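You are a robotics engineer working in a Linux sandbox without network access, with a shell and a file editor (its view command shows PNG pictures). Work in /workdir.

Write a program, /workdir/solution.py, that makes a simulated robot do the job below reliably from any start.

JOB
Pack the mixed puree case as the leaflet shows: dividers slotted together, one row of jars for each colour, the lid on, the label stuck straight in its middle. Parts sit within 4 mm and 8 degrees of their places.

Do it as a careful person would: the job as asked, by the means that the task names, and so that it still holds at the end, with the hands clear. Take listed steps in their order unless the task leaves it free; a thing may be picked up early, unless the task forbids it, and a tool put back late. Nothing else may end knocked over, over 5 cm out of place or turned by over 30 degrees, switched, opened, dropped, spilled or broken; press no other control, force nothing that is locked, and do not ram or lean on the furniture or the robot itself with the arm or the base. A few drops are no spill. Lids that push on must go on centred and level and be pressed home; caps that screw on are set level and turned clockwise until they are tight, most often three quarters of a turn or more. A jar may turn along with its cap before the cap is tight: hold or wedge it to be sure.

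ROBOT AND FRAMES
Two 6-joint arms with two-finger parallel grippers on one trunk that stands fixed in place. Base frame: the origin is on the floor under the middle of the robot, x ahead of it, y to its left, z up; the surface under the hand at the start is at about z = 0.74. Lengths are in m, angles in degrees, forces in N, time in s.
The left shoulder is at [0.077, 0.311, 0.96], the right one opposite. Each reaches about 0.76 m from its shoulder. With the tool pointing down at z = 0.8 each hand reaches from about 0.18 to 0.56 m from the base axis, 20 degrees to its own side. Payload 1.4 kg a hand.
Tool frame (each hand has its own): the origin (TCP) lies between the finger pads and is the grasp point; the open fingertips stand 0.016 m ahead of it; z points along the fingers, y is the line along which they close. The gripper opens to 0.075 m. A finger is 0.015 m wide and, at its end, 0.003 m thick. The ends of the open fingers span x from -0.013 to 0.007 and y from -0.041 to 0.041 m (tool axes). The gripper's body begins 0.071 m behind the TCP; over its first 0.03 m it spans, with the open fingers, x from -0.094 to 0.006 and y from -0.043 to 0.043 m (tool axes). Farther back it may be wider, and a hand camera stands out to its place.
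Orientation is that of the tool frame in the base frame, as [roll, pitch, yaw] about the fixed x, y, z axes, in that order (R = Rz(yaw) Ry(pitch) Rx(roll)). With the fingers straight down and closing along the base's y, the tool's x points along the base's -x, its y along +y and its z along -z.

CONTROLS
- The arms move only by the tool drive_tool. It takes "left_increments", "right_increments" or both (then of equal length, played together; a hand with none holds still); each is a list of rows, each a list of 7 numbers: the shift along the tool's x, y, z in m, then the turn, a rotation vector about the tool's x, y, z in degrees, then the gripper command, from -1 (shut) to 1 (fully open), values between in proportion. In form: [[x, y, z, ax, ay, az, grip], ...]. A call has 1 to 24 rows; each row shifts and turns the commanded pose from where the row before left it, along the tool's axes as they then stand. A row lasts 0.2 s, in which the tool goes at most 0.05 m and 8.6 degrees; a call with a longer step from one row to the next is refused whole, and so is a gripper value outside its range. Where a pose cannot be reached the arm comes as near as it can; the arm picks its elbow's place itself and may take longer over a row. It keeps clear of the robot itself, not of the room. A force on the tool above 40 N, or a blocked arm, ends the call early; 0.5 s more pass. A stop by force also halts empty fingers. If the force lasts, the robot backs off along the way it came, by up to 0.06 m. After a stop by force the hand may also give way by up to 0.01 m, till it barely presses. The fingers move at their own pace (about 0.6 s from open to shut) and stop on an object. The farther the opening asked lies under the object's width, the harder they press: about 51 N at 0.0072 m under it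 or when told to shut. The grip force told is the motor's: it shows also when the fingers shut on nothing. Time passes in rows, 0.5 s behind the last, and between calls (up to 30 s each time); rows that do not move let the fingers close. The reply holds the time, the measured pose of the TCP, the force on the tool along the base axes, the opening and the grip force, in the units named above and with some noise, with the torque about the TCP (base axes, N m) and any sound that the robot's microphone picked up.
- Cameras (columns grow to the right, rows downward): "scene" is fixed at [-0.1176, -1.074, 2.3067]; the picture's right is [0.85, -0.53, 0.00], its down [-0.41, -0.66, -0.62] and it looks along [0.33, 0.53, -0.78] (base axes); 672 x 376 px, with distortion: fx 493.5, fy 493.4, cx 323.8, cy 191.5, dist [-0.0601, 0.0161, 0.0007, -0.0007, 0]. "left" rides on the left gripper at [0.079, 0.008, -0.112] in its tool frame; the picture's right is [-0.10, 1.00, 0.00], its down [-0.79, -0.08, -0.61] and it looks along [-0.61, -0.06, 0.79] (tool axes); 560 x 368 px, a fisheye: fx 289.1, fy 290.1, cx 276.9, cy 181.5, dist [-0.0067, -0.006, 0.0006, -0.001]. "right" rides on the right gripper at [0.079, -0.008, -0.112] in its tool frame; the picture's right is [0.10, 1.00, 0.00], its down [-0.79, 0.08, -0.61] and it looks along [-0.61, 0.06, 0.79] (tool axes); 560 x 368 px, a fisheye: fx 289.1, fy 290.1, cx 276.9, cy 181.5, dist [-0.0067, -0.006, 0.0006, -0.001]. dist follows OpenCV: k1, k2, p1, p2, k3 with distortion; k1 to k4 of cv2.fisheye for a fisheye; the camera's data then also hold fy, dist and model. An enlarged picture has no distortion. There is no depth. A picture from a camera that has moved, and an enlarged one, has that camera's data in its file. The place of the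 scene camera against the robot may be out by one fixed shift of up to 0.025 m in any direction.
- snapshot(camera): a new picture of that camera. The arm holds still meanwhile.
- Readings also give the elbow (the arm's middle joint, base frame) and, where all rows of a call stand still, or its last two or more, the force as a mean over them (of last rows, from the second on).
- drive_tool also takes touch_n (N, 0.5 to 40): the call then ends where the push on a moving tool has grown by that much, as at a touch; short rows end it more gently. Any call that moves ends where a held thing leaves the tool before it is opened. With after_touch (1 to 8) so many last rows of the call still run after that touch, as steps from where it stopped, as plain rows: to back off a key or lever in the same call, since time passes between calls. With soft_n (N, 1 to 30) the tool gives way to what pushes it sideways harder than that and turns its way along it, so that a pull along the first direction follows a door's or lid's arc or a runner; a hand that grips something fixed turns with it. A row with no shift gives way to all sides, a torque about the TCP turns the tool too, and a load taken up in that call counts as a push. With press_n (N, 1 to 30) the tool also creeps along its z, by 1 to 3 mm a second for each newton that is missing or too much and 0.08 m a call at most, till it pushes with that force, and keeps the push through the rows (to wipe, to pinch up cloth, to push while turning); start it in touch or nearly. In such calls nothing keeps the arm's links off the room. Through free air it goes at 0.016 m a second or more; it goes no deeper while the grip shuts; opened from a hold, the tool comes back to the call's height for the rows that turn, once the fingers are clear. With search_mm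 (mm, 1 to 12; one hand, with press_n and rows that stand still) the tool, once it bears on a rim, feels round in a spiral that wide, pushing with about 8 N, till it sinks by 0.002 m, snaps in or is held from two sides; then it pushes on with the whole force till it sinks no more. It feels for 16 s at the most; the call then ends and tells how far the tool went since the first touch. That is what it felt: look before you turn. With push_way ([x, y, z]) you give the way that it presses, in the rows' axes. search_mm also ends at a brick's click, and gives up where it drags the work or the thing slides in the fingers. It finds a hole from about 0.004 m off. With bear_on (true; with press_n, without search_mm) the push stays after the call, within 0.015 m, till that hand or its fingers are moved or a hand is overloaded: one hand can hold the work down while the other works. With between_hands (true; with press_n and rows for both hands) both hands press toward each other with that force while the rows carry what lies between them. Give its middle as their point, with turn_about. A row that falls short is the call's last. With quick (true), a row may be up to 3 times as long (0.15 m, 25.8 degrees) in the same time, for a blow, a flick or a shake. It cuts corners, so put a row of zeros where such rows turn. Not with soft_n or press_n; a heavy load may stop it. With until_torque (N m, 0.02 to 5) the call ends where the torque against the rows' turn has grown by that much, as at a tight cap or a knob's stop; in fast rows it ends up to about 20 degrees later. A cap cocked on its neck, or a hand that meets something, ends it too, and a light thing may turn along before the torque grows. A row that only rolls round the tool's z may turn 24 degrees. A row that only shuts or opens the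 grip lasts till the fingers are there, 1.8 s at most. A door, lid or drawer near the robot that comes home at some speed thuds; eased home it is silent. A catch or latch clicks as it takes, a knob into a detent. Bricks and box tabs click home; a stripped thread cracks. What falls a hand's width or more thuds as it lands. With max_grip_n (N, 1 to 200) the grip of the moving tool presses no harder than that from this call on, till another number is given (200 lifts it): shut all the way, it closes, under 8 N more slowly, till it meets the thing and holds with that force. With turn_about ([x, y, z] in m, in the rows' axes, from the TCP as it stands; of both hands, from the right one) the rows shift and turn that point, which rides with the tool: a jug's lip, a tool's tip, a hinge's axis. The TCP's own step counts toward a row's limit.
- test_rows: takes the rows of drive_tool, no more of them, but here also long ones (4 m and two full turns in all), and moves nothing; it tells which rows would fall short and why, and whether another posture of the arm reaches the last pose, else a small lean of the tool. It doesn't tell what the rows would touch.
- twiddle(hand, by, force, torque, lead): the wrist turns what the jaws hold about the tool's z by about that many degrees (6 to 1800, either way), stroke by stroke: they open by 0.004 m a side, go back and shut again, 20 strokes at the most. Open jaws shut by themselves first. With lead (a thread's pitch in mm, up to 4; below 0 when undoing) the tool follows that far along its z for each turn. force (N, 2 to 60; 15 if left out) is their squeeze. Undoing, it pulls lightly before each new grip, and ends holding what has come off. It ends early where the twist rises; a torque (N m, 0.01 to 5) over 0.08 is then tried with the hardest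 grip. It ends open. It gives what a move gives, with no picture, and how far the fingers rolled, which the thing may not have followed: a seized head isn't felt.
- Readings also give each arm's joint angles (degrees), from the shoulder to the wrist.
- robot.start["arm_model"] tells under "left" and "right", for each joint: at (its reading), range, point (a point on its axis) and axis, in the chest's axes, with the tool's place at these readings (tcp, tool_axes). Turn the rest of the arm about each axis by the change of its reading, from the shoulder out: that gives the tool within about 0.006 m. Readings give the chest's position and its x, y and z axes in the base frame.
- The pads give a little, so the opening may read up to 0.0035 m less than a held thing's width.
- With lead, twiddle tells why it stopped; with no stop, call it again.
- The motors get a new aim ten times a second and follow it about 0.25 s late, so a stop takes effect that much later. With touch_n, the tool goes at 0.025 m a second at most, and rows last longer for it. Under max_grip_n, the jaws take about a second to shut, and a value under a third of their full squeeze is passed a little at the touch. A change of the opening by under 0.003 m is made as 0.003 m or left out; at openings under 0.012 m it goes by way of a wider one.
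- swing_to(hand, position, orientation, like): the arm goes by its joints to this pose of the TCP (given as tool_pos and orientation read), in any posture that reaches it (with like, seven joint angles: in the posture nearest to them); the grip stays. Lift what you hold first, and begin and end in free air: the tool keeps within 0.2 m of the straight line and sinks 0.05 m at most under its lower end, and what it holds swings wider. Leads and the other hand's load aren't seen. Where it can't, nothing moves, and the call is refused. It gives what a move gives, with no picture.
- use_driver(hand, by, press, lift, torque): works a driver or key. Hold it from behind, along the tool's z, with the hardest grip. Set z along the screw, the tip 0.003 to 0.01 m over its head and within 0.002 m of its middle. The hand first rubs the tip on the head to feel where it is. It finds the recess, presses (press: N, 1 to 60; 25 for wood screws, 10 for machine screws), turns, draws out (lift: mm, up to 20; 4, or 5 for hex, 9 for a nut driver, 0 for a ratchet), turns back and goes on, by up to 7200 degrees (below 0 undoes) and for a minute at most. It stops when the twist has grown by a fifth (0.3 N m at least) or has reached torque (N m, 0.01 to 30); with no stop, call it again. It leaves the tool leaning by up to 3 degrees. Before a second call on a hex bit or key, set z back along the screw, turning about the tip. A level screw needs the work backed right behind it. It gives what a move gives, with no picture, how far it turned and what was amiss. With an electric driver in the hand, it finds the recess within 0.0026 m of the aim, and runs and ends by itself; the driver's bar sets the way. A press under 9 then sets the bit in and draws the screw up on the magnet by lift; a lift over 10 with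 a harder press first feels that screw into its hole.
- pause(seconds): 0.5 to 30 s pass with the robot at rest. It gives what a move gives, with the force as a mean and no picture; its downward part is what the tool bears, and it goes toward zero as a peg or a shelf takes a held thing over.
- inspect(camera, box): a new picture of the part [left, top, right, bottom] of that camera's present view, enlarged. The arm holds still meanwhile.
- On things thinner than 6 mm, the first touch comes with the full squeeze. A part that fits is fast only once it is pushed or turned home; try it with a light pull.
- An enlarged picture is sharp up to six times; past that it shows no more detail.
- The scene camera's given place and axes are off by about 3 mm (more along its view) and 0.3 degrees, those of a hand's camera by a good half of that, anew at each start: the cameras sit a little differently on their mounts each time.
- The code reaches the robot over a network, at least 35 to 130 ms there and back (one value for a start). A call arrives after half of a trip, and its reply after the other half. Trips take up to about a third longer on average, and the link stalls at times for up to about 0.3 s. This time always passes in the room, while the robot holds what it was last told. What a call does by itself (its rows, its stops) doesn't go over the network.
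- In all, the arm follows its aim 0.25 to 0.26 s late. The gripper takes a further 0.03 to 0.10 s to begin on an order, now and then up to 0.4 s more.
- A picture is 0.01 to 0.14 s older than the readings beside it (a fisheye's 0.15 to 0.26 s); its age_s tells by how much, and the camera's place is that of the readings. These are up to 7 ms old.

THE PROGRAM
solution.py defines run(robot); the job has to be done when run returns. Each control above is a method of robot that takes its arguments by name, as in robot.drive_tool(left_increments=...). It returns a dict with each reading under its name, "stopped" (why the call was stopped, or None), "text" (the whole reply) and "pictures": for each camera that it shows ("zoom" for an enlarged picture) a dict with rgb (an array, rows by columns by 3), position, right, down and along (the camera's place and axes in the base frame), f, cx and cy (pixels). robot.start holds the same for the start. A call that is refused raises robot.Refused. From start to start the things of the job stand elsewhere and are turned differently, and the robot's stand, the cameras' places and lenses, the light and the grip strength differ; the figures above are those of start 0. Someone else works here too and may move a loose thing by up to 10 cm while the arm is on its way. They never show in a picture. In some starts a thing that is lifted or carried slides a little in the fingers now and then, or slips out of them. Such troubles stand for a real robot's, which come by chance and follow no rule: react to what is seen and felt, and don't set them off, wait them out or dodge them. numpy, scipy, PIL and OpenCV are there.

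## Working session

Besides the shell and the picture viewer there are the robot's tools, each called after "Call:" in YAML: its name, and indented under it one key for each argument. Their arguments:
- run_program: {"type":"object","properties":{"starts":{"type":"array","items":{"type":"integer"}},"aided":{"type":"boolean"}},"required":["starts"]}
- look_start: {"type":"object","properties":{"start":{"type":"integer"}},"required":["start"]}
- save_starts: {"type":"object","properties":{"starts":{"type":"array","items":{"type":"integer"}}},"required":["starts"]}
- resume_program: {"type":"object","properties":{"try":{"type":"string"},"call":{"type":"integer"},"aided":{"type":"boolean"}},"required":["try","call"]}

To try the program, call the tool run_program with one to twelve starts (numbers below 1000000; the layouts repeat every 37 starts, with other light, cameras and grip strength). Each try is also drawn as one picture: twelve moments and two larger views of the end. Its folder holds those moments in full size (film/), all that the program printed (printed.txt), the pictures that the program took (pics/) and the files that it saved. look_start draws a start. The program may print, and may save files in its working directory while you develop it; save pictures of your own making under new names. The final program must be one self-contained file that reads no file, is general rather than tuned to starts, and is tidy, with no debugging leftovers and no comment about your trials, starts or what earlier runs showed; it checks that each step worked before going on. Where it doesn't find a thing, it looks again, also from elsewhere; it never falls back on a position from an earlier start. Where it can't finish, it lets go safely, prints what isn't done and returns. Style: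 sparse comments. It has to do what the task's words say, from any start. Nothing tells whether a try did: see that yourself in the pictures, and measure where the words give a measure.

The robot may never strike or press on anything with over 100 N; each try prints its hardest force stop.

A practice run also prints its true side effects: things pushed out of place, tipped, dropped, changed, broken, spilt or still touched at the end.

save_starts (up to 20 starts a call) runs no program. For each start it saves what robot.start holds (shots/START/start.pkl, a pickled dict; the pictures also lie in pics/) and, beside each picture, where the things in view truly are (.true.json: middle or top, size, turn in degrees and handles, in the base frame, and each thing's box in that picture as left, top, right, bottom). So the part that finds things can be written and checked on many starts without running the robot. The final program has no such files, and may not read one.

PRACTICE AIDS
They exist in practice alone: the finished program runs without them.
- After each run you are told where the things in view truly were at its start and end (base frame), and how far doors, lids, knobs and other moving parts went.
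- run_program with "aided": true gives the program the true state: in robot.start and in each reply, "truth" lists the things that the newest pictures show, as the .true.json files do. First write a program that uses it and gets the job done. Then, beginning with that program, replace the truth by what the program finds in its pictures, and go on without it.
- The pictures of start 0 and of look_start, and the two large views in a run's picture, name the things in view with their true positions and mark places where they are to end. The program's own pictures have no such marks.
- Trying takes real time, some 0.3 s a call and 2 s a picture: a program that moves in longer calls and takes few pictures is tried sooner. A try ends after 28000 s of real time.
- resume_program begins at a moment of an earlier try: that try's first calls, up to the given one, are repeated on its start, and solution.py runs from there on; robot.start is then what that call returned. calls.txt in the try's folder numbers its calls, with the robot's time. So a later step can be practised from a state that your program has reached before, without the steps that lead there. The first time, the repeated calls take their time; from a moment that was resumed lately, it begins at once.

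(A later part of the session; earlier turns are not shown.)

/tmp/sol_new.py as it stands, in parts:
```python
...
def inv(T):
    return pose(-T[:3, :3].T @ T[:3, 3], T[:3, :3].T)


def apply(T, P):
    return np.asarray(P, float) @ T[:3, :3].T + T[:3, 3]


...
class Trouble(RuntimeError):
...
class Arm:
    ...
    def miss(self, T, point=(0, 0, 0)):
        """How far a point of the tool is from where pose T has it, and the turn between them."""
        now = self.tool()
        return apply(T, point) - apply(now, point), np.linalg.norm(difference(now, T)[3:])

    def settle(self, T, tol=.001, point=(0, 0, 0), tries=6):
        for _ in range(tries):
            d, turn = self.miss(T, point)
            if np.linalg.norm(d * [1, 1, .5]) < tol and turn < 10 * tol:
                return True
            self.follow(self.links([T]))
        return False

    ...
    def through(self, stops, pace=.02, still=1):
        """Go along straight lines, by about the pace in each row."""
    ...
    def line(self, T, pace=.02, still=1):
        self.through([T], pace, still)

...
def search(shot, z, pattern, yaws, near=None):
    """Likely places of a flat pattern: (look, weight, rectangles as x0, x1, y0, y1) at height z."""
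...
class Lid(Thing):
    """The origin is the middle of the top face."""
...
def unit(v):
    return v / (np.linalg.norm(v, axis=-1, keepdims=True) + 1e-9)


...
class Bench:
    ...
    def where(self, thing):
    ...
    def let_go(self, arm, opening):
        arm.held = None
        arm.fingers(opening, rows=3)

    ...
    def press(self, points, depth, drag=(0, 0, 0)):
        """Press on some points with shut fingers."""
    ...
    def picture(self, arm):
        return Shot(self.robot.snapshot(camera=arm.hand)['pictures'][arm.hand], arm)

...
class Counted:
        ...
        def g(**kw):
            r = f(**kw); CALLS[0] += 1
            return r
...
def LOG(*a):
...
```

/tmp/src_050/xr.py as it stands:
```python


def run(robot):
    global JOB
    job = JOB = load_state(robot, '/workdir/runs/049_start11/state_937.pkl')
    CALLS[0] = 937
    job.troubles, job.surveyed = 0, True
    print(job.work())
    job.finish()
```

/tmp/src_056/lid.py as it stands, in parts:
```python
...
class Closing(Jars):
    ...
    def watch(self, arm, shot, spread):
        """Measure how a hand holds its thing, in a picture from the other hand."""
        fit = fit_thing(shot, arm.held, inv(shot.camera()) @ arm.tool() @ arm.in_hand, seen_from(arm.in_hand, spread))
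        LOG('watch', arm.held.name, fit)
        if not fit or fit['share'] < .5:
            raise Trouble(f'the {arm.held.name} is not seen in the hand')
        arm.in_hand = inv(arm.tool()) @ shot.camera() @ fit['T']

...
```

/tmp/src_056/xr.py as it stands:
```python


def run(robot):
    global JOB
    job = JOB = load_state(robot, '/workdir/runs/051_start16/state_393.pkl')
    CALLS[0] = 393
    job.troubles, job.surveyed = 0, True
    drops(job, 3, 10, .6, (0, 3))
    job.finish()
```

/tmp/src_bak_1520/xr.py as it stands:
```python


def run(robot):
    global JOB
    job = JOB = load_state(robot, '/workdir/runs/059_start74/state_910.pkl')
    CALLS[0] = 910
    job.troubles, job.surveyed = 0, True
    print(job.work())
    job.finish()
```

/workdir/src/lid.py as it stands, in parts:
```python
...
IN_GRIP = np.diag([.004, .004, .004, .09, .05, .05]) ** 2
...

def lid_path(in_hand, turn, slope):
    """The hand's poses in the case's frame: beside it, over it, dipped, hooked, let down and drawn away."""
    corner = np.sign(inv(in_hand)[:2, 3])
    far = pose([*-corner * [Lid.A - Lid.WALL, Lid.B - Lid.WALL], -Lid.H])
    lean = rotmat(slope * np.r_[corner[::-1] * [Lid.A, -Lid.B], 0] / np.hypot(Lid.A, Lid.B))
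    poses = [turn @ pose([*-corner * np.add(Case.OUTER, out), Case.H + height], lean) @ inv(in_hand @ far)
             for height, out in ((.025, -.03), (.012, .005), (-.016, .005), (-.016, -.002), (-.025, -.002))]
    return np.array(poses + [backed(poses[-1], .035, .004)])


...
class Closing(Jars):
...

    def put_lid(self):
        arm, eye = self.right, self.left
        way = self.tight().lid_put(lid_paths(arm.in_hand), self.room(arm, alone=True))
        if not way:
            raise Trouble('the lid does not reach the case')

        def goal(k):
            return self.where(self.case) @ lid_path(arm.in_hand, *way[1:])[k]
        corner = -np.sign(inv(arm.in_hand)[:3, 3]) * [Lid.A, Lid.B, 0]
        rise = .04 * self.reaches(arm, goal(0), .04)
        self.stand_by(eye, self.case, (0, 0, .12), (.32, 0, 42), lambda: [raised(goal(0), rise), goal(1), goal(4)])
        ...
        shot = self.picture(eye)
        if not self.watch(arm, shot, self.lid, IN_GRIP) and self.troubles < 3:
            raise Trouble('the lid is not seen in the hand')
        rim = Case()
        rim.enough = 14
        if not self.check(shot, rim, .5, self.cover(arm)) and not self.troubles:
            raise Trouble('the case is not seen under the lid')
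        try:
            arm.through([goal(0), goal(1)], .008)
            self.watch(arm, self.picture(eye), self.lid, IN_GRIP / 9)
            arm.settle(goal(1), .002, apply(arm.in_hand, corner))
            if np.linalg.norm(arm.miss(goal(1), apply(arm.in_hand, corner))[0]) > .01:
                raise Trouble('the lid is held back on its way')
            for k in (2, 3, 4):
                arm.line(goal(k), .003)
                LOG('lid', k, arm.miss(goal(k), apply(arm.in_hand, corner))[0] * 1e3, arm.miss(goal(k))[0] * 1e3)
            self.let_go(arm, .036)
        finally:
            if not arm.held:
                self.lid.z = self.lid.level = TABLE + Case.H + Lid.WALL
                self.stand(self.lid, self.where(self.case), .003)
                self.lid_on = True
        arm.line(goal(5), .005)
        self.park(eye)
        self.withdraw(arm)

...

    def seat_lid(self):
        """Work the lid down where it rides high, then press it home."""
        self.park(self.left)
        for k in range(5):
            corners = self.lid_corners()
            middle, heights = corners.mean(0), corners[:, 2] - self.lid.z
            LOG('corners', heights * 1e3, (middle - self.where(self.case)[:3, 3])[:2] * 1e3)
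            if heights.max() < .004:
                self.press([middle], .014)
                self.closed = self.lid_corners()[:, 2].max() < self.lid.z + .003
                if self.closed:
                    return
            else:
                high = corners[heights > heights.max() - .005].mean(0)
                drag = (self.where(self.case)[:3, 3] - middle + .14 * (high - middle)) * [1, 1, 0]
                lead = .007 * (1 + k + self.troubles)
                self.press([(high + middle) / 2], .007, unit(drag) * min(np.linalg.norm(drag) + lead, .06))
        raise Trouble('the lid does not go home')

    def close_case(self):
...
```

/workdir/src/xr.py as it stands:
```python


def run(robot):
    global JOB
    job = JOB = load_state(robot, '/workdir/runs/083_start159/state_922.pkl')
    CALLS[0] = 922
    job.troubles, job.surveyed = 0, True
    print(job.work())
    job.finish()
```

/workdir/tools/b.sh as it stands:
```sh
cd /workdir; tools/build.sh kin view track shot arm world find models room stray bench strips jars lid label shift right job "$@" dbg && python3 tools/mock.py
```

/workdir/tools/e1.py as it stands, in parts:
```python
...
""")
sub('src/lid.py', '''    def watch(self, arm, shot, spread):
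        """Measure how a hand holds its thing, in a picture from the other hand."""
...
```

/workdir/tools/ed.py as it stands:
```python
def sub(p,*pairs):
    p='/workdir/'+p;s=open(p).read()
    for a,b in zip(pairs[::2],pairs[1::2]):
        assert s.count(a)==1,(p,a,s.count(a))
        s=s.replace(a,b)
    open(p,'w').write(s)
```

```bash
cd /workdir; for d in runs/085_start* runs/083_start*; do echo -n "${d#runs/} "; grep -h " lid [234] " $d/log.txt | cut -d' ' -f3- | tr '\n' ' ' | tr -s ' '; grep -h -m1 "corners" $d/log.txt | cut -d' ' -f3-| tr -s ' '; done; sed -n 983,1000p runs/085_start168/calls.txt | cut -c1-200; cat tools/pics.py; ls runs/085_start168/pics | sed -n '326,340p'
```

```text
085_start160 2 [ 2.2 -1.3 1.3] [ 1.6 -1.1 1.4] 3 [-1.7 -0.2 -4.4] [-2.4 0. -4.7] 4 [ 0.2 -0.7 -3.5] [-0.3 -0.3 -2.5] [ 1.7 20.7 1.4 20.4] [7.6 1.3]
085_start161 2 [-0.6 0.1 2.5] [-0.1 -0.2 2.4] 3 [-2.4 -1.2 -4.6] [-3. -0.6 -3.8] 4 [ 0.3 -1.2 -0.2] [ 0.5 -1. 0.7] [-0.5 20.3 -0.2 20.6] [14.7 4.2]
085_start162 2 [1.8 0.2 0.2] [1.7 0.4 1. ] 3 [-0.9 -1.5 -1. ] [-0.7 -1.3 0.1] 4 [-0.3 -0.8 -1.8] [-0.8 -0.5 -0.5] [ 0.6 19.8 0.6 19.8] [5.1 1.3]
085_start163 2 [ 1.3 0.4 -1. ] [1.1 0.1 0.4] 3 [-0.5 -0. -0.4] [-0.7 0. -1.7] 4 [ 0.4 1.1 -0.1] [-0.3 0.8 -1.8] [-0.7 -0.7 -0.9 -0.8] [1.6 0.3]
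085_start164 2 [1.1 1.8 5.2] [0.9 1.2 2.2] 3 [-1. -1.2 3.6] [-1.8 -0.5 0.8] 4 [-0.5 -2. -1.5] [-0.8 -0.9 0.2] [ 1.2 20.2 1.3 20.3] [ 6.1 -3.7]
085_start166 2 [-3.5 -1.2 -0.6] [-3. -1. -2.8] 3 [ 2.2 -0.4 -1.6] [ 0.9 -1.4 0.6] 4 [ 0.9 -0.4 -1.2] [ 0.3 -0.9 -0.2] [ 1.2 20.5 1.2 20.5] [1.3 7.6]
085_start167 2 [-5.5 -1.2 -2.7] [-4.7 -0.6 -2.8] 3 [ 0.9 -1.1 -0.1] [-0.3 -2. 0.1] 4 [ 1.3 -0.7 -0.2] [ 0.4 -1.6 -1.2] [-1.7 -1.5 -1.5 -1.2] [ 0.2 -0.3]
085_start168 2 [ 0.1 -1. -9.7] [ 1. 0.8 -0.7] 3 [ -1.6 1.2 -10.7] [ 0.2 1.5 -3.4] 4 [ -5.3 1.3 -19.1] [-0.4 -0.4 -5.3] [-3. 18.8 13.7 35.5] [ 39.6 -41.3]
085_start169 2 [ 2.3 -1.4 0.3] [ 1.3 -1.1 0.2] 3 [-1. -0.5 1.6] [ 0.4 -1. 1.1] 4 [-0.4 -0.4 -1.5] [-1.2 -0.1 -0.9] [-1.1 -0.4 -1.6 -0.9] [-2. -0.2]
085_start170 2 [-0.1 -1.2 -0.7] [-0.4 -0.4 -1. ] 3 [-1.2 -2.3 5.1] [-2.4 -0.6 1.2] 4 [-0.9 -3.7 -4.9] [-1.4 -2.1 -2.2] [-1. -0.9 -1.2 -1. ] [-0.3 -3. ]
085_start192 2 [ 1.8 -0.2 -2.6] [ 1.9 0.2 -1.2] 3 [-0.2 -2.1 -4.8] [ 0.2 -1.1 -1.6] 4 [-0.2 -1.1 -4.9] [ 0.7 0.1 -1.9] [20.6 0.2 20.3 -0.1] [ 6.5 11.5]
085_start229 2 [-2.4 0.2 3.1] [-1.2 0.3 1.3] 3 [ 0.8 -1. -2.3] [ 1.1 -0.2 -0.1] 4 [ 1. -0.5 -7. ] [ 0.2 0.1 -3.3] [20.6 0.2 20.9 0.4] [ 7.7 12.5]
083_start148 2 [-3.5 0.1 -1.3] [-3.4 0.1 -0.8] 3 [-0.5 -2.1 -0.6] [-1.3 -1.8 -0.3] 4 [-1.6 -1.8 -0.6] [-2.4 -1.5 -0.7] [-0.6 -0.7 -0.6 -0.8] [-0.5 0.3]
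083_start149 2 [ 2.2 -1.2 -6.2] [ 1.7 -0.8 -3.2] 3 [ 0.5 -1.3 -2.3] [ 0.9 -0.9 -2.6] 4 [ 1.1 -0.5 -2.2] [ 1.1 -0.5 -2.2] [19.9 -0.9 18.9 -2. ] [-4.3 25.5]
083_start150 2 [3.1 2.5 3. ] [3.1 2.4 3.6] 3 [0.4 0.3 8.4] [0.4 0.9 5.9] 4 [1.7 0.4 0.8] [1.3 0.1 0.1] [ 1.8 21.2 1.4 20.8] [ 5. -1.3]
083_start151 2 [-0.8 -0. -3.9] [-1.3 -0.2 -1.5] 3 [ 2.3 -0.7 -0.9] [ 0.7 -1.5 1.2] 4 [ 0.8 -0.4 -0.8] [-0.4 -1.1 -0.7] [20.7 1.1 20.9 1.3] [3. 4.9]
083_start152 2 [-0.2 0.2 0.5] [ 1.3 -0. 0.6] 3 [ 0.8 -0.6 -5.4] [ 0.3 -0.2 -3.9] 4 [ 0.9 -1.8 -6.6] [ 0.1 -1.1 -4.1] [ 0.7 20.4 0.9 20.6] [6.9 3.5]
083_start153 2 [0.7 0.5 0.5] [ 0.7 0.2 -0.5] 3 [ 0.1 -1.2 1.8] [-0.6 -0.6 1. ] 4 [ 0.2 -1.8 -3.7] [-0.3 -0.6 -1. ] [ 1.2 20.2 1.2 20.2] [ 5.3 -4.4]
083_start154 2 [ 0.7 -0.5 0.7] [ 0.8 -0.4 1.1] 3 [-0.8 -0.8 5.5] [-0.3 -1.4 2.8] 4 [-1.2 -0.6 -3.3] [-2.1 -0.3 -2.2] [ 1. 20.3 0.8 20.1] [7.5 2.7]
083_start155 2 [ -5.1 -6.6 -19. ] [-1.9 -2.3 -8.6] 3 [-10.2 -5.7 -16.6] [-3.8 0.3 -5.8] 4 [ -6.9 -7. -16.1] [-2.5 -2.4 -7. ] [20.9 0.8 21.1 0.9] [ 6.3 13.7]
083_start156 2 [-2. 0.1 0.3] [-1.6 -0. -1.3] 3 [ 0.9 -0.3 1.2] [ 0.4 -0.6 1.4] 4 [ 0.7 -0.1 0.8] [ 0.3 -0.6 -0.3] [ 1.5 21.1 2. 21.6] [2.2 9.3]
083_start157 2 [-0.5 1.4 1.5] [0.6 0. 1.4] 3 [-0.4 -0.4 -2.3] [-0.2 -0.3 -1.3] 4 [-0.1 -0.5 -1.6] [-0. 0. 0.1] [-0.1 20.4 -0.4 20.1] [-0.6 15.9]
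083_start158 2 [-1.4 -1.3 -1.9] [-1.5 -1.4 -2. ] 3 [0.6 1.5 2. ] [-0.5 0.7 1.4] 4 [-1. 0.2 -0.2] [-0.8 0.3 0.3] [ 0.6 20.1 0.5 20.1] [ 7.9 -2.8]
083_start159 2 [ 4.2 -2.5 5. ] [ 2.7 -1.7 4.9] 3 [ 0.1 -3.1 -4.2] [-0.5 -2.3 -2.4] 4 [ 0.6 -1.4 -1.9] [ 0.1 -1. -1.2] [ 0.8 20.1 0.2 19.5] [9.1 1.4]
983 1535.9 s snapshot
984 1539.6 s drive_tool
985 1539.7 s snapshot
986 1541.0 s drive_tool
987 1542.0 s drive_tool
988 1543.0 s drive_tool
989 1546.1 s drive_tool
990 1547.8 s drive_tool
991 1549.8 s drive_tool
992 1551.3 s drive_tool
993 1553.9 s drive_tool
994 1558.6 s drive_tool
995 1560.3 s drive_tool
996 1561.7 s drive_tool
997 1567.2 s drive_tool
998 1567.4 s snapshot
999 1571.1 s drive_tool
1000 1571.2 s snapshot
"""pics.py cols scale RUN k k [RUN k ...]  (k = the #index of the log)"""
from t_label import *
ims=[]
for k in sys.argv[3:]:
    if 'start' in k: L=pickle.load(open('/workdir/runs/'+k+'/log.pkl','rb'))['log'];continue
    im=np.array(L[int(k)-1]['pic']['rgb']).copy();cv2.putText(im,k,(5,25),0,.9,(255,255,0),2);ims.append(im)
grid(ims,int(sys.argv[1]),scale=float(sys.argv[2]))
758_left.png
793_left.json
793_left.png
796_left.json
796_left.png
798_left.json
798_left.png
800_left.json
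800_left.png
805_left.json
805_left.png
808_left.json
808_left.png
839_left.json
839_left.png
```

```bash
cd /workdir/tools; python pics.py 3 1 085_start168 165 166 167 169 171 172 187 189 194
```

```text
(no output)
```

View /tmp/m.png

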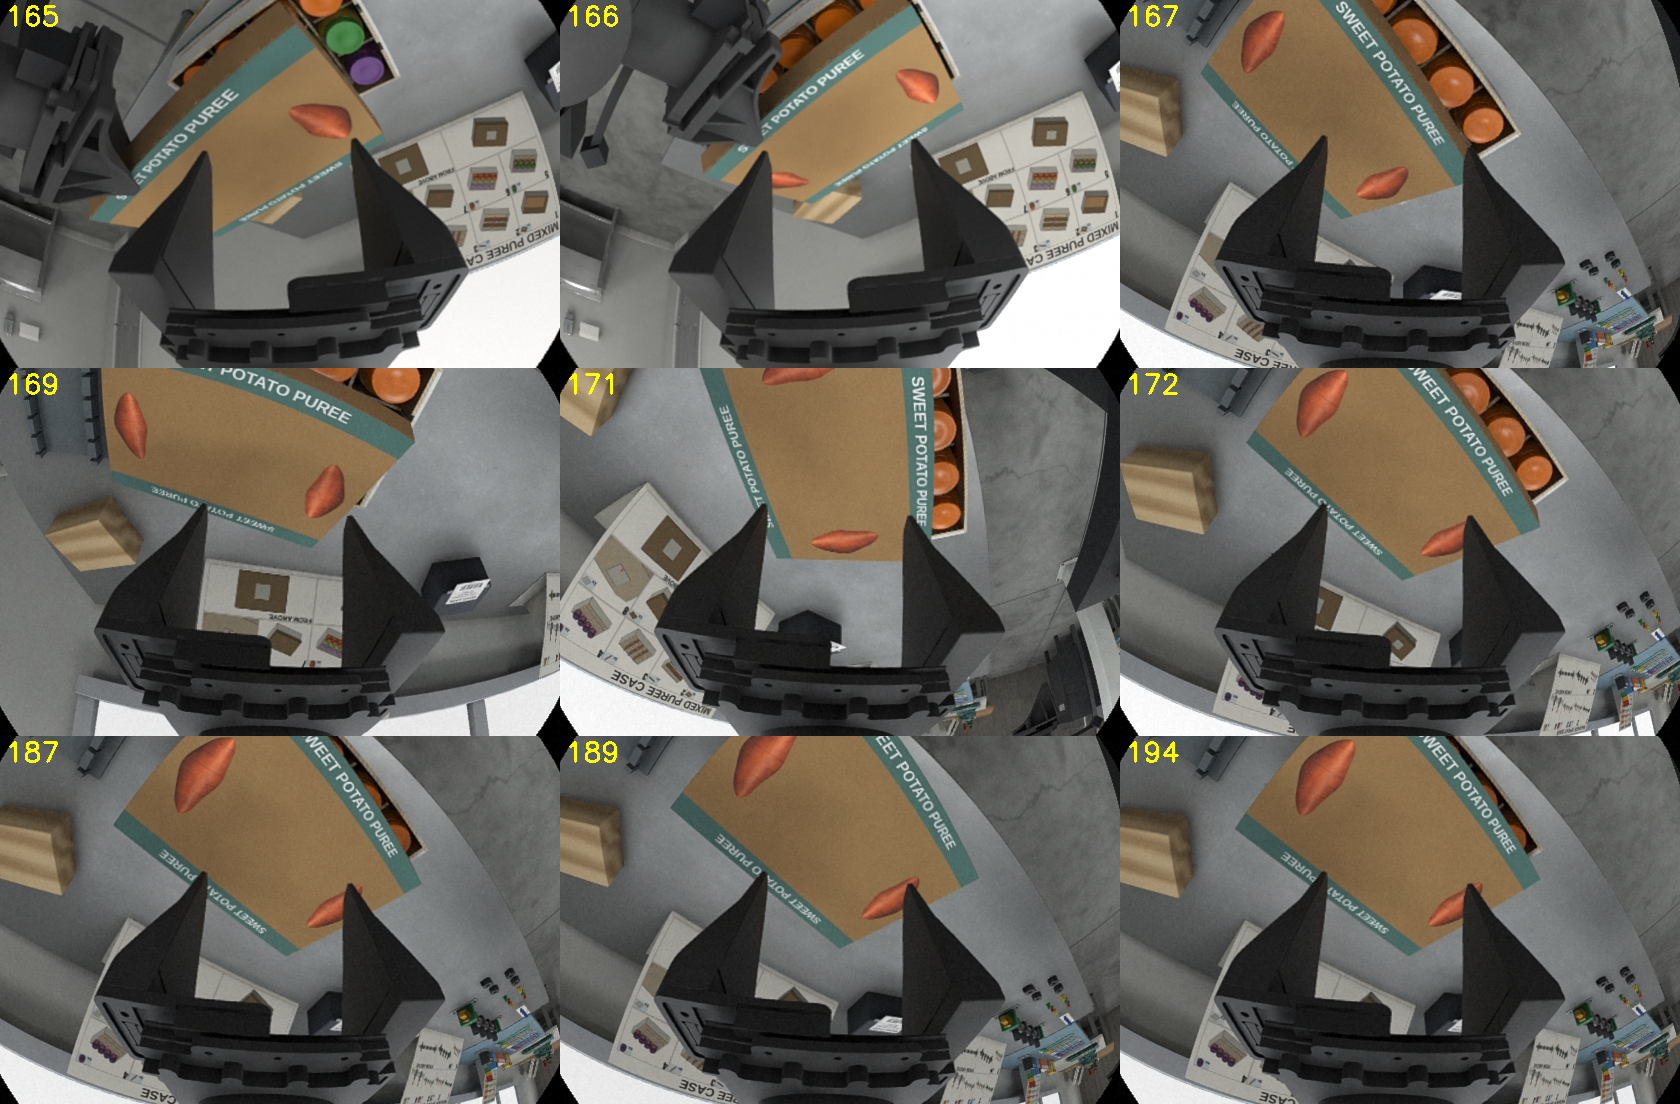

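```bash
cd /workdir; cat > /tmp/t3.py <<'E'
import glob,re
rows=[]
for f in sorted(glob.glob('/workdir/runs/0[678]*/log.txt')):
    t=open(f).read()
    m=re.search(r' lid 2 \[(.*?)\] \[(.*?)\]\n.* lid 3 \[(.*?)\] \[(.*?)\]\n.* lid 4 \[(.*?)\] \[(.*?)\]',t)
    c=re.findall(r'corners \[(.*?)\] \[(.*?)\]',t)
    if m and c:
        v=[float(g.split()[2]) for g in m.groups()]
        rows.append((v[4],v,f.split('/')[-2],c[0],len(c)))
rows.sort()
print(len(rows))
for r in rows[:16]: print(r[1:])
print('many presses')
for r in rows:
    if r[4]>2: print(r[1:])
E
python /tmp/t3.py; grep -n "class Lid" -A22 src/models.py | head -40; grep -n "class Case" -A8 src/models.py; grep -n "def touches" -A16 src/bench.py; grep -n "def miss" -A8 src/arm.py; grep -n "def let_go" -A16 src/*.py | cut -d- -f3-; cat tools/res.sh; grep " state " runs/085_start168/log.txt | tail -10 | tr '\n' ' '
```

```text
129
([-9.7, -0.7, -10.7, -3.4, -19.1, -5.3], '085_start168', ('-3.  18.8 13.7 35.5', ' 39.6 -41.3'), 29)
([-19.0, -8.6, -16.6, -5.8, -16.1, -7.0], '083_start155', ('20.9  0.8 21.1  0.9', ' 6.3 13.7'), 3)
([-5.2, -2.9, -2.0, 1.6, -7.8, -0.6], '068_start122', (' 0.6 20.   0.4 19.8', ' 9.  -3.5'), 3)
([0.9, 0.7, 0.2, -0.1, -7.5, -2.3], '062_start79', ('-0.5 -0.5 -1.  -1. ', '-0.4 -2.6'), 1)
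([-4.3, -2.1, -9.5, -6.3, -7.3, -4.3], '082_start103', ('20.2 20.3  0.4  0.6', '-2.3  3.7'), 2)
([6.6, 2.4, -1.7, 0.7, -7.1, -1.3], '062_start85', (' 1.3 20.4  0.8 20. ', ' 3.1 -1.4'), 2)
([3.1, 1.3, -2.3, -0.1, -7.0, -3.3], '085_start229', ('20.6  0.2 20.9  0.4', ' 7.7 12.5'), 2)
([0.5, 0.6, -5.4, -3.9, -6.6, -4.1], '083_start152', (' 0.7 20.4  0.9 20.6', '6.9 3.5'), 2)
([-1.0, -0.6, 0.7, -0.2, -6.2, -5.0], '075_start125', ('-0.9 -0.6 -1.3 -1. ', '-0.3 -0.4'), 1)
([4.3, 4.1, 0.6, 1.6, -6.0, -1.6], '068_start98', ('-0.3 19.8 -1.1 19. ', '12.2  2.6'), 3)
([-0.5, -0.5, -2.0, -1.1, -5.8, -3.3], '066_start111', ('-0.2 -0.5 -0.2 -0.5', '-2.1 -0.3'), 1)
([-2.0, -1.7, -3.1, -2.5, -5.3, -3.4], '063_start21', ('21.  20.8  0.9  0.8', '-1.5  3.1'), 2)
([0.4, 0.2, 1.3, 1.5, -5.0, -1.3], '082_start172', (' 0.8 20.7  0.2 20.1', '8.6 1.9'), 2)
([-2.6, -1.2, -4.8, -1.6, -4.9, -1.9], '085_start192', ('20.6  0.2 20.3 -0.1', ' 6.5 11.5'), 2)
([-0.7, -1.0, 5.1, 1.2, -4.9, -2.2], '085_start170', ('-1.  -0.9 -1.2 -1. ', '-0.3 -3. '), 1)
([3.7, 2.1, -2.0, 0.1, -4.8, -1.0], '063_start24', ('-0.1 20.4 -1.  19.5', '14.   2.1'), 5)
many presses
([-9.7, -0.7, -10.7, -3.4, -19.1, -5.3], '085_start168', ('-3.  18.8 13.7 35.5', ' 39.6 -41.3'), 29)
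([-19.0, -8.6, -16.6, -5.8, -16.1, -7.0], '083_start155', ('20.9  0.8 21.1  0.9', ' 6.3 13.7'), 3)
([-5.2, -2.9, -2.0, 1.6, -7.8, -0.6], '068_start122', (' 0.6 20.   0.4 19.8', ' 9.  -3.5'), 3)
([4.3, 4.1, 0.6, 1.6, -6.0, -1.6], '068_start98', ('-0.3 19.8 -1.1 19. ', '12.2  2.6'), 3)
([3.7, 2.1, -2.0, 0.1, -4.8, -1.0], '063_start24', ('-0.1 20.4 -1.  19.5', '14.   2.1'), 5)
([-3.1, -4.1, -0.1, -0.7, -4.4, -3.5], '072_start89', (' 0.7 16.7  0.6 16.6', ' 21.1 -14.4'), 30)
([-0.3, 0.3, 1.2, 0.3, -2.8, -1.3], '075_start72', (' 1.  20.8  1.7 21.5', '1.5 5.7'), 3)
([2.3, 1.2, -1.8, -2.1, -2.7, -0.5], '068_start121', (' 0.4 20.6 -0.7 19.5', '14.2  2.2'), 3)
([-1.3, 0.4, 0.6, -0.1, -2.5, -1.2], '080_start128', ('20.2 21.4  2.1  3.3', '4.6 6.2'), 35)
([0.1, -0.2, 0.4, 0.4, -2.4, -1.3], '072_start30', ('21.2 21.2  0.9  0.9', '-1.6  5.7'), 3)
([-1.9, -0.5, 1.2, 2.0, -2.0, -0.5], '075_start67', ('21.5 21.   1.4  0.8', '-0.9  5. '), 4)
([1.6, 1.0, -4.9, -4.0, -2.0, -1.6], '066_start91', (' 1.6 20.9  1.8 21.1', ' 5.4 -0.9'), 3)
([4.0, 2.5, -1.0, -1.3, -2.0, -0.9], '064_start87', ('-0.4 20.3 -1.  19.7', '15.3  3.2'), 3)
([6.9, 5.6, 1.7, 3.1, -1.9, 0.8], '079_start135', (' 0.2 20.2 -0.7 19.3', '10.9  0.7'), 8)
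([2.5, 1.5, 0.9, 0.1, -1.7, -0.2], '075_start65', ('-0.9 20.  -1.3 19.6', '19.7 -0.4'), 3)
([0.8, 0.8, 1.6, 1.3, -1.4, -1.0], '073_start30', ('21.5 21.5  0.9  0.8', '-3.2  4.2'), 3)
([-3.2, -2.0, -0.0, -0.4, -1.3, -1.9], '073_start34', ('21.  -0.3 20.2 -1.1', '-1.5 19.6'), 15)
([2.2, 1.6, -1.5, -1.3, -1.2, -0.8], '073_start29', ('20.1 20.3  0.6  0.8', '-2.3  3.3'), 9)
([-1.7, -4.6, 0.2, 0.6, -1.0, -0.8], '082_start106', ('20.6  1.4 20.9  1.6', '-2.5  5.5'), 3)
([2.2, 2.0, -2.1, -2.7, -1.0, -1.2], '075_start124', (' 0.6 20.5  0.7 20.5', '11.8  1.7'), 3)
([-2.1, -4.8, -1.5, -1.8, -0.4, 0.1], '075_start69', ('20.7  0.8 21.3  1.4', '-3.2  1.8'), 4)
([4.4, 3.0, 1.3, 0.6, -0.4, 0.3], '072_start98', (' 1.1 20.7  0.7 20.4', '7.5 0.1'), 35)
([0.1, -2.6, 0.1, -1.2, -0.3, 0.1], '063_start25', ('20.7  1.1 20.8  1.3', '1.6 3.5'), 5)
([0.4, -0.1, 0.4, 0.4, 0.1, 0.1], '072_start34', ('19.8  0.7 19.8  0.7', '2.6 5.4'), 3)
([0.8, 0.4, 1.0, 0.3, 0.4, -1.3], '079_start131', (' 1.2 20.3  0.7 19.9', ' 8.8 -2.2'), 3)
195:class Lid(Thing):
196-    """The origin is the middle of the top face."""
197-    name, pattern, level, yaws = 'lid', LID_PATTERN, .7965, range(0, 180, 5)
198-    A, B, BAND, H, WALL = .125, .0927, .0705, .028, .003
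199-    GROUND, z, lift, strong, weight, width = (.135, .103), .7965, .001, .1, .05, .028
200-    solids = [block(-A, A, -B, B, -H, 0)]
201-
202-    def edges(self, eye):
203-        a, b, c, h = self.A, self.B, self.BAND, self.H
204-        E = []
205-        for s in (1, -1):
206-            E += [edge([-a + .004, s * y, 0], [a - .004, s * y, 0], [0, side, 0], step=.007) for y, side in ((c, -s), (b, s))]
207-            E += [edge([s * a, t * (c + .003), 0], [s * a, t * (b - .003), 0], [s, 0, 0]) for t in (1, -1)]
208-            if s * eye[1] > b + .04:
209-                E.append(edge([-a + .004, s * b, -h], [a - .004, s * b, -h], [0, 0, 1], step=.01))
210-            if s * eye[0] > a + .04:
211-                E.append(edge([s * a, -b + .004, -h], [s * a, b - .004, -h], [0, 0, 1], step=.01))
212-            elif s * eye[0] < a - .01:
213-                E.append(edge([s * a, -c + .004, 0], [s * a, c - .004, 0], [-s, 0, 0]))
214-        return np.concatenate(E)
215-
216-    def maps(self, shot):
217-        return [mix(shot, [1, -1, 0])]
24:class Case(Thing):
25-    name, pattern, level, yaws = 'case', CASE_PATTERN, .815, range(0, 180, 5)
26-    A, B, H, FLOOR, PITCH = .1125, .084, .075, .004, .057
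27-    OUTER, likely, least, odd = (.1205, .088), .22, .68, 3.3
28-    solids = [block(-.1205, .1205, -.088, .088, 0, FLOOR), block(-.1205, .1205, B, .088, 0, H),
29-              block(-.1205, .1205, -.088, -B, 0, H), block(A, .1205, -.088, .088, 0, H), block(-.1205, -A, -.088, .088, 0, H)]
30-
31-    def edges(self, eye):
32-        a, b, h = self.A, self.B, self.H
182:    def touches(self, arms, points, depth):
183-        """The ways in which a hand reaches some points with its fingertips, the steepest first."""
184-        for turn, tilt, arm in product((0, 30, -30, 60, -60, 90, -90), (16, 24, 32, 40, 48, 56), arms):
185-            R = aim(radial(arm.hand, np.mean(points, 0)) + D(turn), D(tilt))
186-            poses = [pose(P, R) @ inv(TOE) for P in points]
187-            if all(self.reaches(arm, raised(T, -depth), depth + .04) for T in poses):
188-                yield arm, poses
189-
190-    def press(self, points, depth, drag=(0, 0, 0)):
191-        """Press on some points with shut fingers."""
192-        arm, poses = next(self.touches((self.right, self.left), points, depth), (None, None))
193-        if arm is None:
194-            raise Trouble('no hand reaches the place to press on')
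195-        self.park(arm.partner)
196-        arm.fingers(0, 20)
197-        self.travel(arm, raised(poses[0], .03))
198-        for T in poses:
184:    def miss(self, T, point=(0, 0, 0)):
185-        """How far a point of the tool is from where pose T has it, and the turn between them."""
186-        now = self.tool()
187-        return apply(T, point) - apply(now, point), np.linalg.norm(difference(now, T)[3:])
188-
189-    def settle(self, T, tol=.001, point=(0, 0, 0), tries=6):
190-        for _ in range(tries):
191-            d, turn = self.miss(T, point)
192-            if np.linalg.norm(d * [1, 1, .5]) < tol and turn < 10 * tol:
src/bench.py:170:    def let_go(self, arm, opening):
        arm.held = None
        arm.fingers(opening, rows=3)

    def put_back(self, arm):
        """Set the held thing down by the way it came."""
        free, *way = arm.came
        self.travel(arm, way[-1])
        arm.through(way[::-1], .005)
        self.let_go(arm, arm.opening + .016)
        arm.line(free, .006)

    def touches(self, arms, points, depth):
        """The ways in which a hand reaches some points with its fingertips, the steepest first."""
        for turn, tilt, arm in product((0, 30, -30, 60, -60, 90, -90), (16, 24, 32, 40, 48, 56), arms):
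            R = aim(radial(arm.hand, np.mean(points, 0)) + D(turn), D(tilt))
            poses = [pose(P, R) @ inv(TOE) for P in points]
#!/bin/bash
# res.sh RUN CALL [python statements] : solution.py resumes from that saved state
cat > /workdir/src/xr.py <<EOF


def run(robot):
    global JOB
    job = JOB = load_state(robot, '/workdir/runs/$1/state_$2.pkl')
    CALLS[0] = $2
    job.troubles, job.surveyed = 0, True
    ${3:-print(job.work())}
    job.finish()
EOF
/workdir/tools/b.sh xt xr
#130/827 state 4 #136/869 state 3 #136/869 state 3 #160/961 state 2 #169/1002 state 2 #175/1060 state 2 #180/1116 state 2 #185/1172 state 2 #192/1224 state 2 #197/1280 state 2 
```

```bash
cd /workdir/tools; cp ../src/lid.py /tmp/lid_old.py; cat > /tmp/e.py <<'E'
from ed import sub
sub('src/lid.py','def lid_path(in_hand, turn, slope):','def lid_path(in_hand, turn, slope, spare=.005):',
'((.025, -.03), (.012, .005), (-.016, .005), (-.016, -.002), (-.025, -.002))','((.025, -.03), (.012, spare), (-.016, spare), (-.016, -.002), (-.025, -.002))',
'''        def goal(k):
            return self.where(self.case) @ lid_path(arm.in_hand, *way[1:])[k]
        corner = -np.sign(inv(arm.in_hand)[:3, 3]) * [Lid.A, Lid.B, 0]
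''','''        def goal(k, spare=.005):
            return self.where(self.case) @ lid_path(arm.in_hand, *way[1:], spare)[k]
''',
'''            arm.through([goal(0), goal(1)], .008)
            self.watch(arm, self.picture(eye), self.lid, IN_GRIP / 9)
            arm.settle(goal(1), .002, apply(arm.in_hand, corner))
            if np.linalg.norm(arm.miss(goal(1), apply(arm.in_hand, corner))[0]) > .01:
                raise Trouble('the lid is held back on its way')
            for k in (2, 3, 4):
                arm.line(goal(k), .003)
                LOG('lid', k, arm.miss(goal(k), apply(arm.in_hand, corner))[0] * 1e3, arm.miss(goal(k))[0] * 1e3)
            self.let_go(arm, .036)
''','''            self.hook_lid(goal)
            self.let_go(arm, .036)
''',
'''    def put_lid(self):
''','''    def hook_lid(self, goal):
        """Dip the far corner outside the walls; where it stands on the rim instead, try again farther out."""
        arm, above = self.right, [goal(0)]
        for spare in (.005, .012, .02):
            arm.through(above + [goal(1, spare)], .008)
            self.watch(arm, self.picture(self.left), self.lid, IN_GRIP / 9)
            corner, above = apply(arm.in_hand, -np.sign(inv(arm.in_hand)[:3, 3]) * [Lid.A, Lid.B, 0]), []
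            arm.settle(goal(1, spare), .002, corner)
            if np.linalg.norm(arm.miss(goal(1, spare), corner)[0]) > .01:
                raise Trouble('the lid is held back on its way')
            for k in (2, 3, 4):
                arm.line(goal(k, spare), .003)
                LOG('lid', k, arm.miss(goal(k, spare), corner)[0] * 1e3, arm.miss(goal(k, spare))[0] * 1e3)
            if arm.miss(goal(4), corner)[0][2] > -.011:
                return

    def put_lid(self):
''',
'''            else:
                high = corners[heights > heights.max() - .005].mean(0)
                drag = (self.where(self.case)[:3, 3] - middle + .14 * (high - middle)) * [1, 1, 0]
                lead = .007 * (1 + k + self.troubles)
                self.press([(high + middle) / 2], .007, unit(drag) * min(np.linalg.norm(drag) + lead, .06))
''','''            else:
                self.nudge_lid(corners, .007 * (1 + k + self.troubles))
''',
'''    def seat_lid(self):
''','''    def nudge_lid(self, corners, lead):
        """Draw the lid's low skirt up to the wall with a fingertip; a lid level on the rim is first tipped over a corner."""
        middle, heights = corners.mean(0), corners[:, 2] - self.lid.z
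        off = (middle - self.where(self.case)[:3, 3]) * [1, 1, 0]
        out, level = max(corners - middle, key=off.dot), heights.min() > .012
        if level and np.linalg.norm(off) < .018:
            self.press([middle], .007, .24 * out * [1, 1, 0] - off)
        elif level or heights.max() > .028:
            P = middle + .4 * out
            self.press([P], max(P[2] - self.lid.z + .001, .007), -off - .12 * out * [1, 1, 0])
        else:
            high = corners[heights > heights.max() - .005].mean(0)
            drag = .14 * (high - middle) * [1, 1, 0] - off
            self.press([(high + middle) / 2], .007, unit(drag) * min(np.linalg.norm(drag) + lead, .06))

    def seat_lid(self):
''')
E
PYTHONPATH=. python /tmp/e.py; cd ..; tools/res.sh 085_start168 1002
```

```text
ok
```

Call:
resume_program:
  try: "085_start168"
  call: 1002

```text
start 168: the program ran to its end; ended at 1940 s after 177 calls; force stops 0; side effects: none; picture: runs/086_start168/film.png
truly, at the start (base frame, m): puree case middle [0.482, -0.04, 0.777], turned -101.0 degrees; long divider strip middle [0.423, -0.306, 0.772], turned -102.0 degrees; long divider strip middle [0.452, -0.312, 0.772], turned -102.0 degrees; short divider strip middle [0.482, -0.318, 0.773], turned -102.0 degrees; short divider strip middle [0.511, -0.324, 0.773], turned -102.0 degrees; short divider strip middle [0.54, -0.33, 0.773], turned -102.0 degrees; puree jar middle [0.545, 0.521, 0.774], turned 83.0 degrees; puree jar middle [0.71, 0.104, 0.774], turned 57.0 degrees; puree jar middle [0.466, 0.515, 0.774], turned 91.0 degrees; puree jar middle [0.721, -0.01, 0.774], turned -9.0 degrees; puree jar middle [0.392, 0.433, 0.774], turned -84.0 degrees; puree jar middle [0.515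, 0.185, 0.774], turned 70.0 degrees; puree jar middle [0.668, 0.488, 0.774], turned -85.0 degrees; puree jar middle [0.421, 0.165, 0.774], turned -159.0 degrees; puree jar middle [0.572, 0.396, 0.774], turned -75.0 degrees; puree jar middle [0.511, 0.298, 0.774], turned 89.0 degrees
truly, at the end (base frame, m): puree case middle [0.464, -0.041, 0.777], turned -99.0 degrees; case lid middle [0.466, -0.04, 0.804], turned -99.0 degrees; case label middle [0.467, -0.042, 0.818], turned -97.0 degrees; strip holder middle [0.481, -0.318, 0.752], turned -102.0 degrees; nozzle cap middle [0.432, 0.715, 0.749], turned -95.0 degrees; nozzle cap middle [0.502, 0.675, 0.749], turned -55.0 degrees
None
```

```bash
cd /workdir; grep "corners\|press\| note " runs/086_start168/log.txt | cut -c1-150; tools/res.sh 085_start168 961
```

```text
#2/1007 corners [-3.2 18.5 13.4 35.2] [ 39.3 -41.7]
#2/1012 press [ 34.  -57.4  -0.9]
#4/1020 corners [ 1.5 19.7 -0.3 17.9] [18.5 -3.3]
#4/1024 press [36.  -7.2  7.7]
#5/1030 corners [ 0.4 -2.6 -1.7 -4.6] [ 3.5 -1.1]
#5/1034 press [-0.   0.6  0.9]
#8/1046 note label plan (0.7371 0.3455 0.8165|[  0.    0.  -75.4]) 1 [ 8. 90. 29.]
#19/1109 note pin (0.4856 -0.0458 0.8342|[ 180.    16.  -119.2])
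#20/1127 press [-0.8  0.9  0.8]
#20/1130 press [-0.8 -0.9  0.4]
#20/1133 press [0.9 1.3 1. ]
#20/1136 press [ 1.1 -0.7  1. ]
#20/1139 press [-0.4 -0.3  1. ]
#20/1142 press [0.3 1.2 0.9]
#20/1145 press [ 0.  -0.7  1. ]
#20/1148 press [-0.2 -0.7  1.1]
#20/1151 press [-0.4 -0.7  0.9]
#20/1154 press [ 0.5 -0.   1.7]
#20/1157 press [ 0.9 -0.4  0.9]
#20/1160 press [ 0.2 -0.5  1.1]
#20/1163 press [-0.3 -0.7  0.5]
#20/1166 press [0.1 0.8 0.9]
#20/1169 press [2.6 2.4 1.1]
#20/1172 press [0.5 0.  1.3]
ok
```

Call:
resume_program:
  try: "085_start168"
  call: 961

```text
start 168: the program ran to its end; ended at 1952 s after 218 calls; force stops 0; side effects: none; picture: runs/087_start168/film.png
truly, at the start (base frame, m): puree case middle [0.482, -0.04, 0.777], turned -101.0 degrees; long divider strip middle [0.423, -0.306, 0.772], turned -102.0 degrees; long divider strip middle [0.452, -0.312, 0.772], turned -102.0 degrees; short divider strip middle [0.482, -0.318, 0.773], turned -102.0 degrees; short divider strip middle [0.511, -0.324, 0.773], turned -102.0 degrees; short divider strip middle [0.54, -0.33, 0.773], turned -102.0 degrees; puree jar middle [0.545, 0.521, 0.774], turned 83.0 degrees; puree jar middle [0.71, 0.104, 0.774], turned 57.0 degrees; puree jar middle [0.466, 0.515, 0.774], turned 91.0 degrees; puree jar middle [0.721, -0.01, 0.774], turned -9.0 degrees; puree jar middle [0.392, 0.433, 0.774], turned -84.0 degrees; puree jar middle [0.515, 0.185, 0.774], turned 70.0 degrees; puree jar middle [0.668, 0.488, 0.774], turned -85.0 degrees; puree jar middle [0.421, 0.165, 0.774], turned -159.0 degrees; puree jar middle [0.572, 0.396, 0.774], turned -75.0 degrees; puree jar middle [0.511, 0.298, 0.774], turned 89.0 degrees
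truly, at the end (base frame, m): puree case middle [0.464, -0.041, 0.777], turned -99.0 degrees; case lid middle [0.465, -0.04, 0.804], turned -99.0 degrees; case label middle [0.465, -0.041, 0.818], turned -97.0 degrees; strip holder middle [0.481, -0.318, 0.752], turned -102.0 degrees; nozzle cap middle [0.432, 0.715, 0.749], turned -95.0 degrees; nozzle cap middle [0.502, 0.675, 0.749], turned -55.0 degrees
None
```

```bash
cd /workdir; grep "corners\| lid [234]\| note \|watch" runs/087_start168/log.txt | cut -c1-150; grep -h " note trouble" runs/085_start1{6[0-79],70,92}/log.txt | cut -d' ' -f2- | sort | uniq -c | sort -rn
```

```text
#2/966 note strain 1.839
#2/966 note lid plan (0.6239 -0.4195 0.7701|[ 0.   0.  16.5]) [  0. -90.  24.  12.]
#5/983 watch lid n110/166 odd0.7
#6/985 watch lid n112/182 odd0.4
#6/987 lid 2 [-1.1  1.4 -8.7] [ 0.9  1.5 -1.3]
#6/988 lid 3 [-2.8  1.9 -9.9] [-0.2  0.7 -3.8]
#6/989 lid 4 [ -3.8   0.3 -18.1] [-0.4  0.4 -5. ]
#7/991 watch lid n108/179 odd0.3
#7/992 lid 2 [-0.8 -1.8 -8.3] [-0.  -0.3 -1. ]
#7/993 lid 3 [ -1.9   2.1 -10.3] [ 0.7  1.3 -3.1]
#7/994 lid 4 [ -4.4  -2.4 -19. ] [-1.2 -2.  -5.1]
#8/996 watch lid n110/178 odd0.4
#8/997 lid 2 [-0.5  2.2 -5.8] [ 1.2  1.4 -2. ]
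#8/998 lid 3 [ -4.    3.9 -10.3] [-0.3  1.4 -3.9]
#8/999 lid 4 [ -4.2   0.9 -17.1] [-0.2  0.1 -3.7]
#11/1010 note trouble the lid is not seen on the case
#12/1014 corners [-5.2 18.7 14.  37.9] [ 35.2 -50.4]
#14/1027 corners [ 2.  20.8  1.  19.8] [16.5 -2.5]
#15/1038 corners [ 0.1 -1.2 -0.6 -1.9] [ 2.  -0.5]
#18/1054 note label plan (0.7375 0.3451 0.8166|[  0.    0.  -75.3]) 1 [ 8. 90. 29.]
#26/1103 note pin (0.4840 -0.0448 0.8347|[-180.   16. -119.])
      2 note trouble the green jar 4 is not where it was
      2 note trouble the green jar 1 is not where it was
      1 note trouble the purple jar 4 slipped out
      1 note trouble the purple jar 3 is not where it was
      1 note trouble the purple jar 1 is not where it was
      1 note trouble the green jar 3 slipped out
      1 note trouble the green jar 3 is not where it was
      1 note trouble the green jar 2 is not where it was
      1 note trouble the green jar 1 slipped out
      1 note trouble the fingers missed the short strip 2
      1 note trouble the fingers missed the long strip 2
      1 note trouble one end of the long strip 1 is caught
```

```bash
cd /workdir; sed -n 1,48p src/dbg.py; grep -n "LIMIT\|RANGE" src/kin.py | head; ls runs/087_start168/film; sed -n '/^99[0-9] /p;/^100[0-9] /p' runs/087_start168/calls.txt | tr '\n' ';'; grep -n "def withdraw" -A24 src/bench.py
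```

```text
import pickle, traceback, warnings
warnings.simplefilter("ignore")
np.set_printoptions(precision=1, suppress=True, linewidth=200)
SHOTS = []
CALLS = [0]
class Counted:
    def __init__(s, robot): s._r = robot; s.start = robot.start; s.Refused = robot.Refused
    def __getattr__(s, k):
        f = getattr(s._r, k)
        def g(**kw):
            r = f(**kw); CALLS[0] += 1
            return r
        return g
def LOG(*a):
    out = []
    if a[0] == 'text' and not a[1]: return
    if a[0] == 'job': globals()['JOB'] = a[1]; return
    if a[0] == 'state': save_state(a[1], 'state_%d.pkl' % CALLS[0]); a = ('state', len(a[1].undone()))
    for x in a:
        if isinstance(x, dict): out.append('n%d/%d odd%.1f' % (x['count'], round(x['count'] / max(x['share'], 1e-3)), x['odd']))
        elif isinstance(x, np.ndarray) and x.shape == (4, 4): out.append('(%.4f %.4f %.4f|%s)' % (*x[:3, 3], Rot.from_matrix(x[:3, :3]).as_euler('xyz', degrees=True)))
        elif isinstance(x, tuple): out.append('(' + ' '.join('%.3g' % v for v in x) + ')')
        elif isinstance(x, (float, np.floating)): out.append('%.4g' % x)
        else: out.append(str(x))
    if a[0] == 'check' and a[3] is None or a[0] == 'way': return
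    with open('log.txt', 'a') as f: f.write('#%d/%d ' % (len(SHOTS), CALLS[0]) + ' '.join(out) + '\n')
def _picture(self, arm):
    reply = self.robot.snapshot(camera=arm.hand)
    q0 = arm.q.copy()
    s = Shot(reply['pictures'][arm.hand], arm)
    SHOTS.append(dict(q0=q0, q=arm.q.copy(), tag='', truth=reply.get('truth'), tool=arm.tool(), in_hand=arm.in_hand, hand=arm.hand, pic=s.pic, opening=arm.opening, link=s.link, mount=arm.mount, err=arm.err.copy(),
                      held={h: (a.held.name, a.tool() @ a.in_hand) for h, a in self.arms.items() if a.held},
                      things={t.name: self.where(t) for t in self.standing + list(self.packed) + list(self.strays)}))
    return s
Bench.picture = _picture
MOVES = []
_follow = Arm.follow
def _f(self, path, *a, **k):
    q0, way = self.q.copy(), self.way.copy()
    _follow(self, path, *a, **k)
    MOVES.append(dict(hand=self.hand, k=len(SHOTS), n=len(path), q0=q0, way0=way, way=self.way.copy(), q=self.q.copy(), want=path[-1] - self.play, cmd=ik(self.hand, self.cmd)[0], w=self.held.weight if self.held else 0, bias=self.bias.copy(), fr=self.friction.copy()))
Arm.follow = _f
_init = Shot.__init__
def _shot(self, pic, arm):
    _init(self, pic, arm); self.pic = pic
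Shot.__init__ = _shot
00_0s.png
01_54s.png
02_99s.png
03_204s.png
04_322s.png
05_450s.png
06_688s.png
07_894s.png
08_1102s.png
09_1358s.png
10_1588s.png
11_1952s.png
990 1549.6 s drive_tool;991 1549.8 s snapshot;992 1552.8 s drive_tool;993 1555.3 s drive_tool;994 1557.4 s drive_tool;995 1559.7 s drive_tool;996 1559.8 s snapshot;997 1563.0 s drive_tool;998 1566.0 s drive_tool;999 1568.1 s drive_tool;1000 1569.5 s drive_tool;1001 1572.2 s drive_tool;1002 1576.9 s drive_tool;1003 1578.6 s drive_tool;1004 1579.9 s drive_tool;1005 1585.1 s drive_tool;1006 1585.3 s snapshot;1007 1588.4 s drive_tool;1008 1588.5 s snapshot;1009 1593.1 s drive_tool;260:    def withdraw(self, arm):
261-        """Lift a hand straight up until it is clear of everything."""
262-        for _ in range(6):
263-            T = raised(arm.tool(), .025)
264-            if self.gap(arm, self.room(arm, alone=True), arm.link()) > .02 or not self.reaches(arm, T):
265-                return
266-            room = self.room(arm)
267-            if ball_gap(thinned(self.balls(arm, arm.solve(T)[0])), room.balls) < .02:
268-                return
269-            arm.line(T, .008)
270-
271-    def picture(self, arm):
272-        return Shot(self.robot.snapshot(camera=arm.hand)['pictures'][arm.hand], arm)
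273-
274-    def viewpoints(self, arm, P, dist, turn, lean, coming=()):
275-        """Free poses that show a point from about that distance, side and slant, the best first, with their costs."""
276-        room = self.room(arm, coming=coming)
277-        for cost, dl, dt, dd, off in VIEWS:
278-            heading, slant = radial(arm.hand, P) + D(turn + dt), D(lean + dl)
279-            R = aim(heading, slant - D(off))
280-            eye = P - (dist + dd) * aim(heading, slant)[:, 2]
281-            T = pose(eye - R @ arm.mount[:3, 3], R)
282-            high = slant < D(63) and min(T[2, 3], eye[2] - .01) > .855
283-            if high and self.allows(arm, room, T, .075, .022) and room.shows(eye, P):
284-                yield cost, T
```

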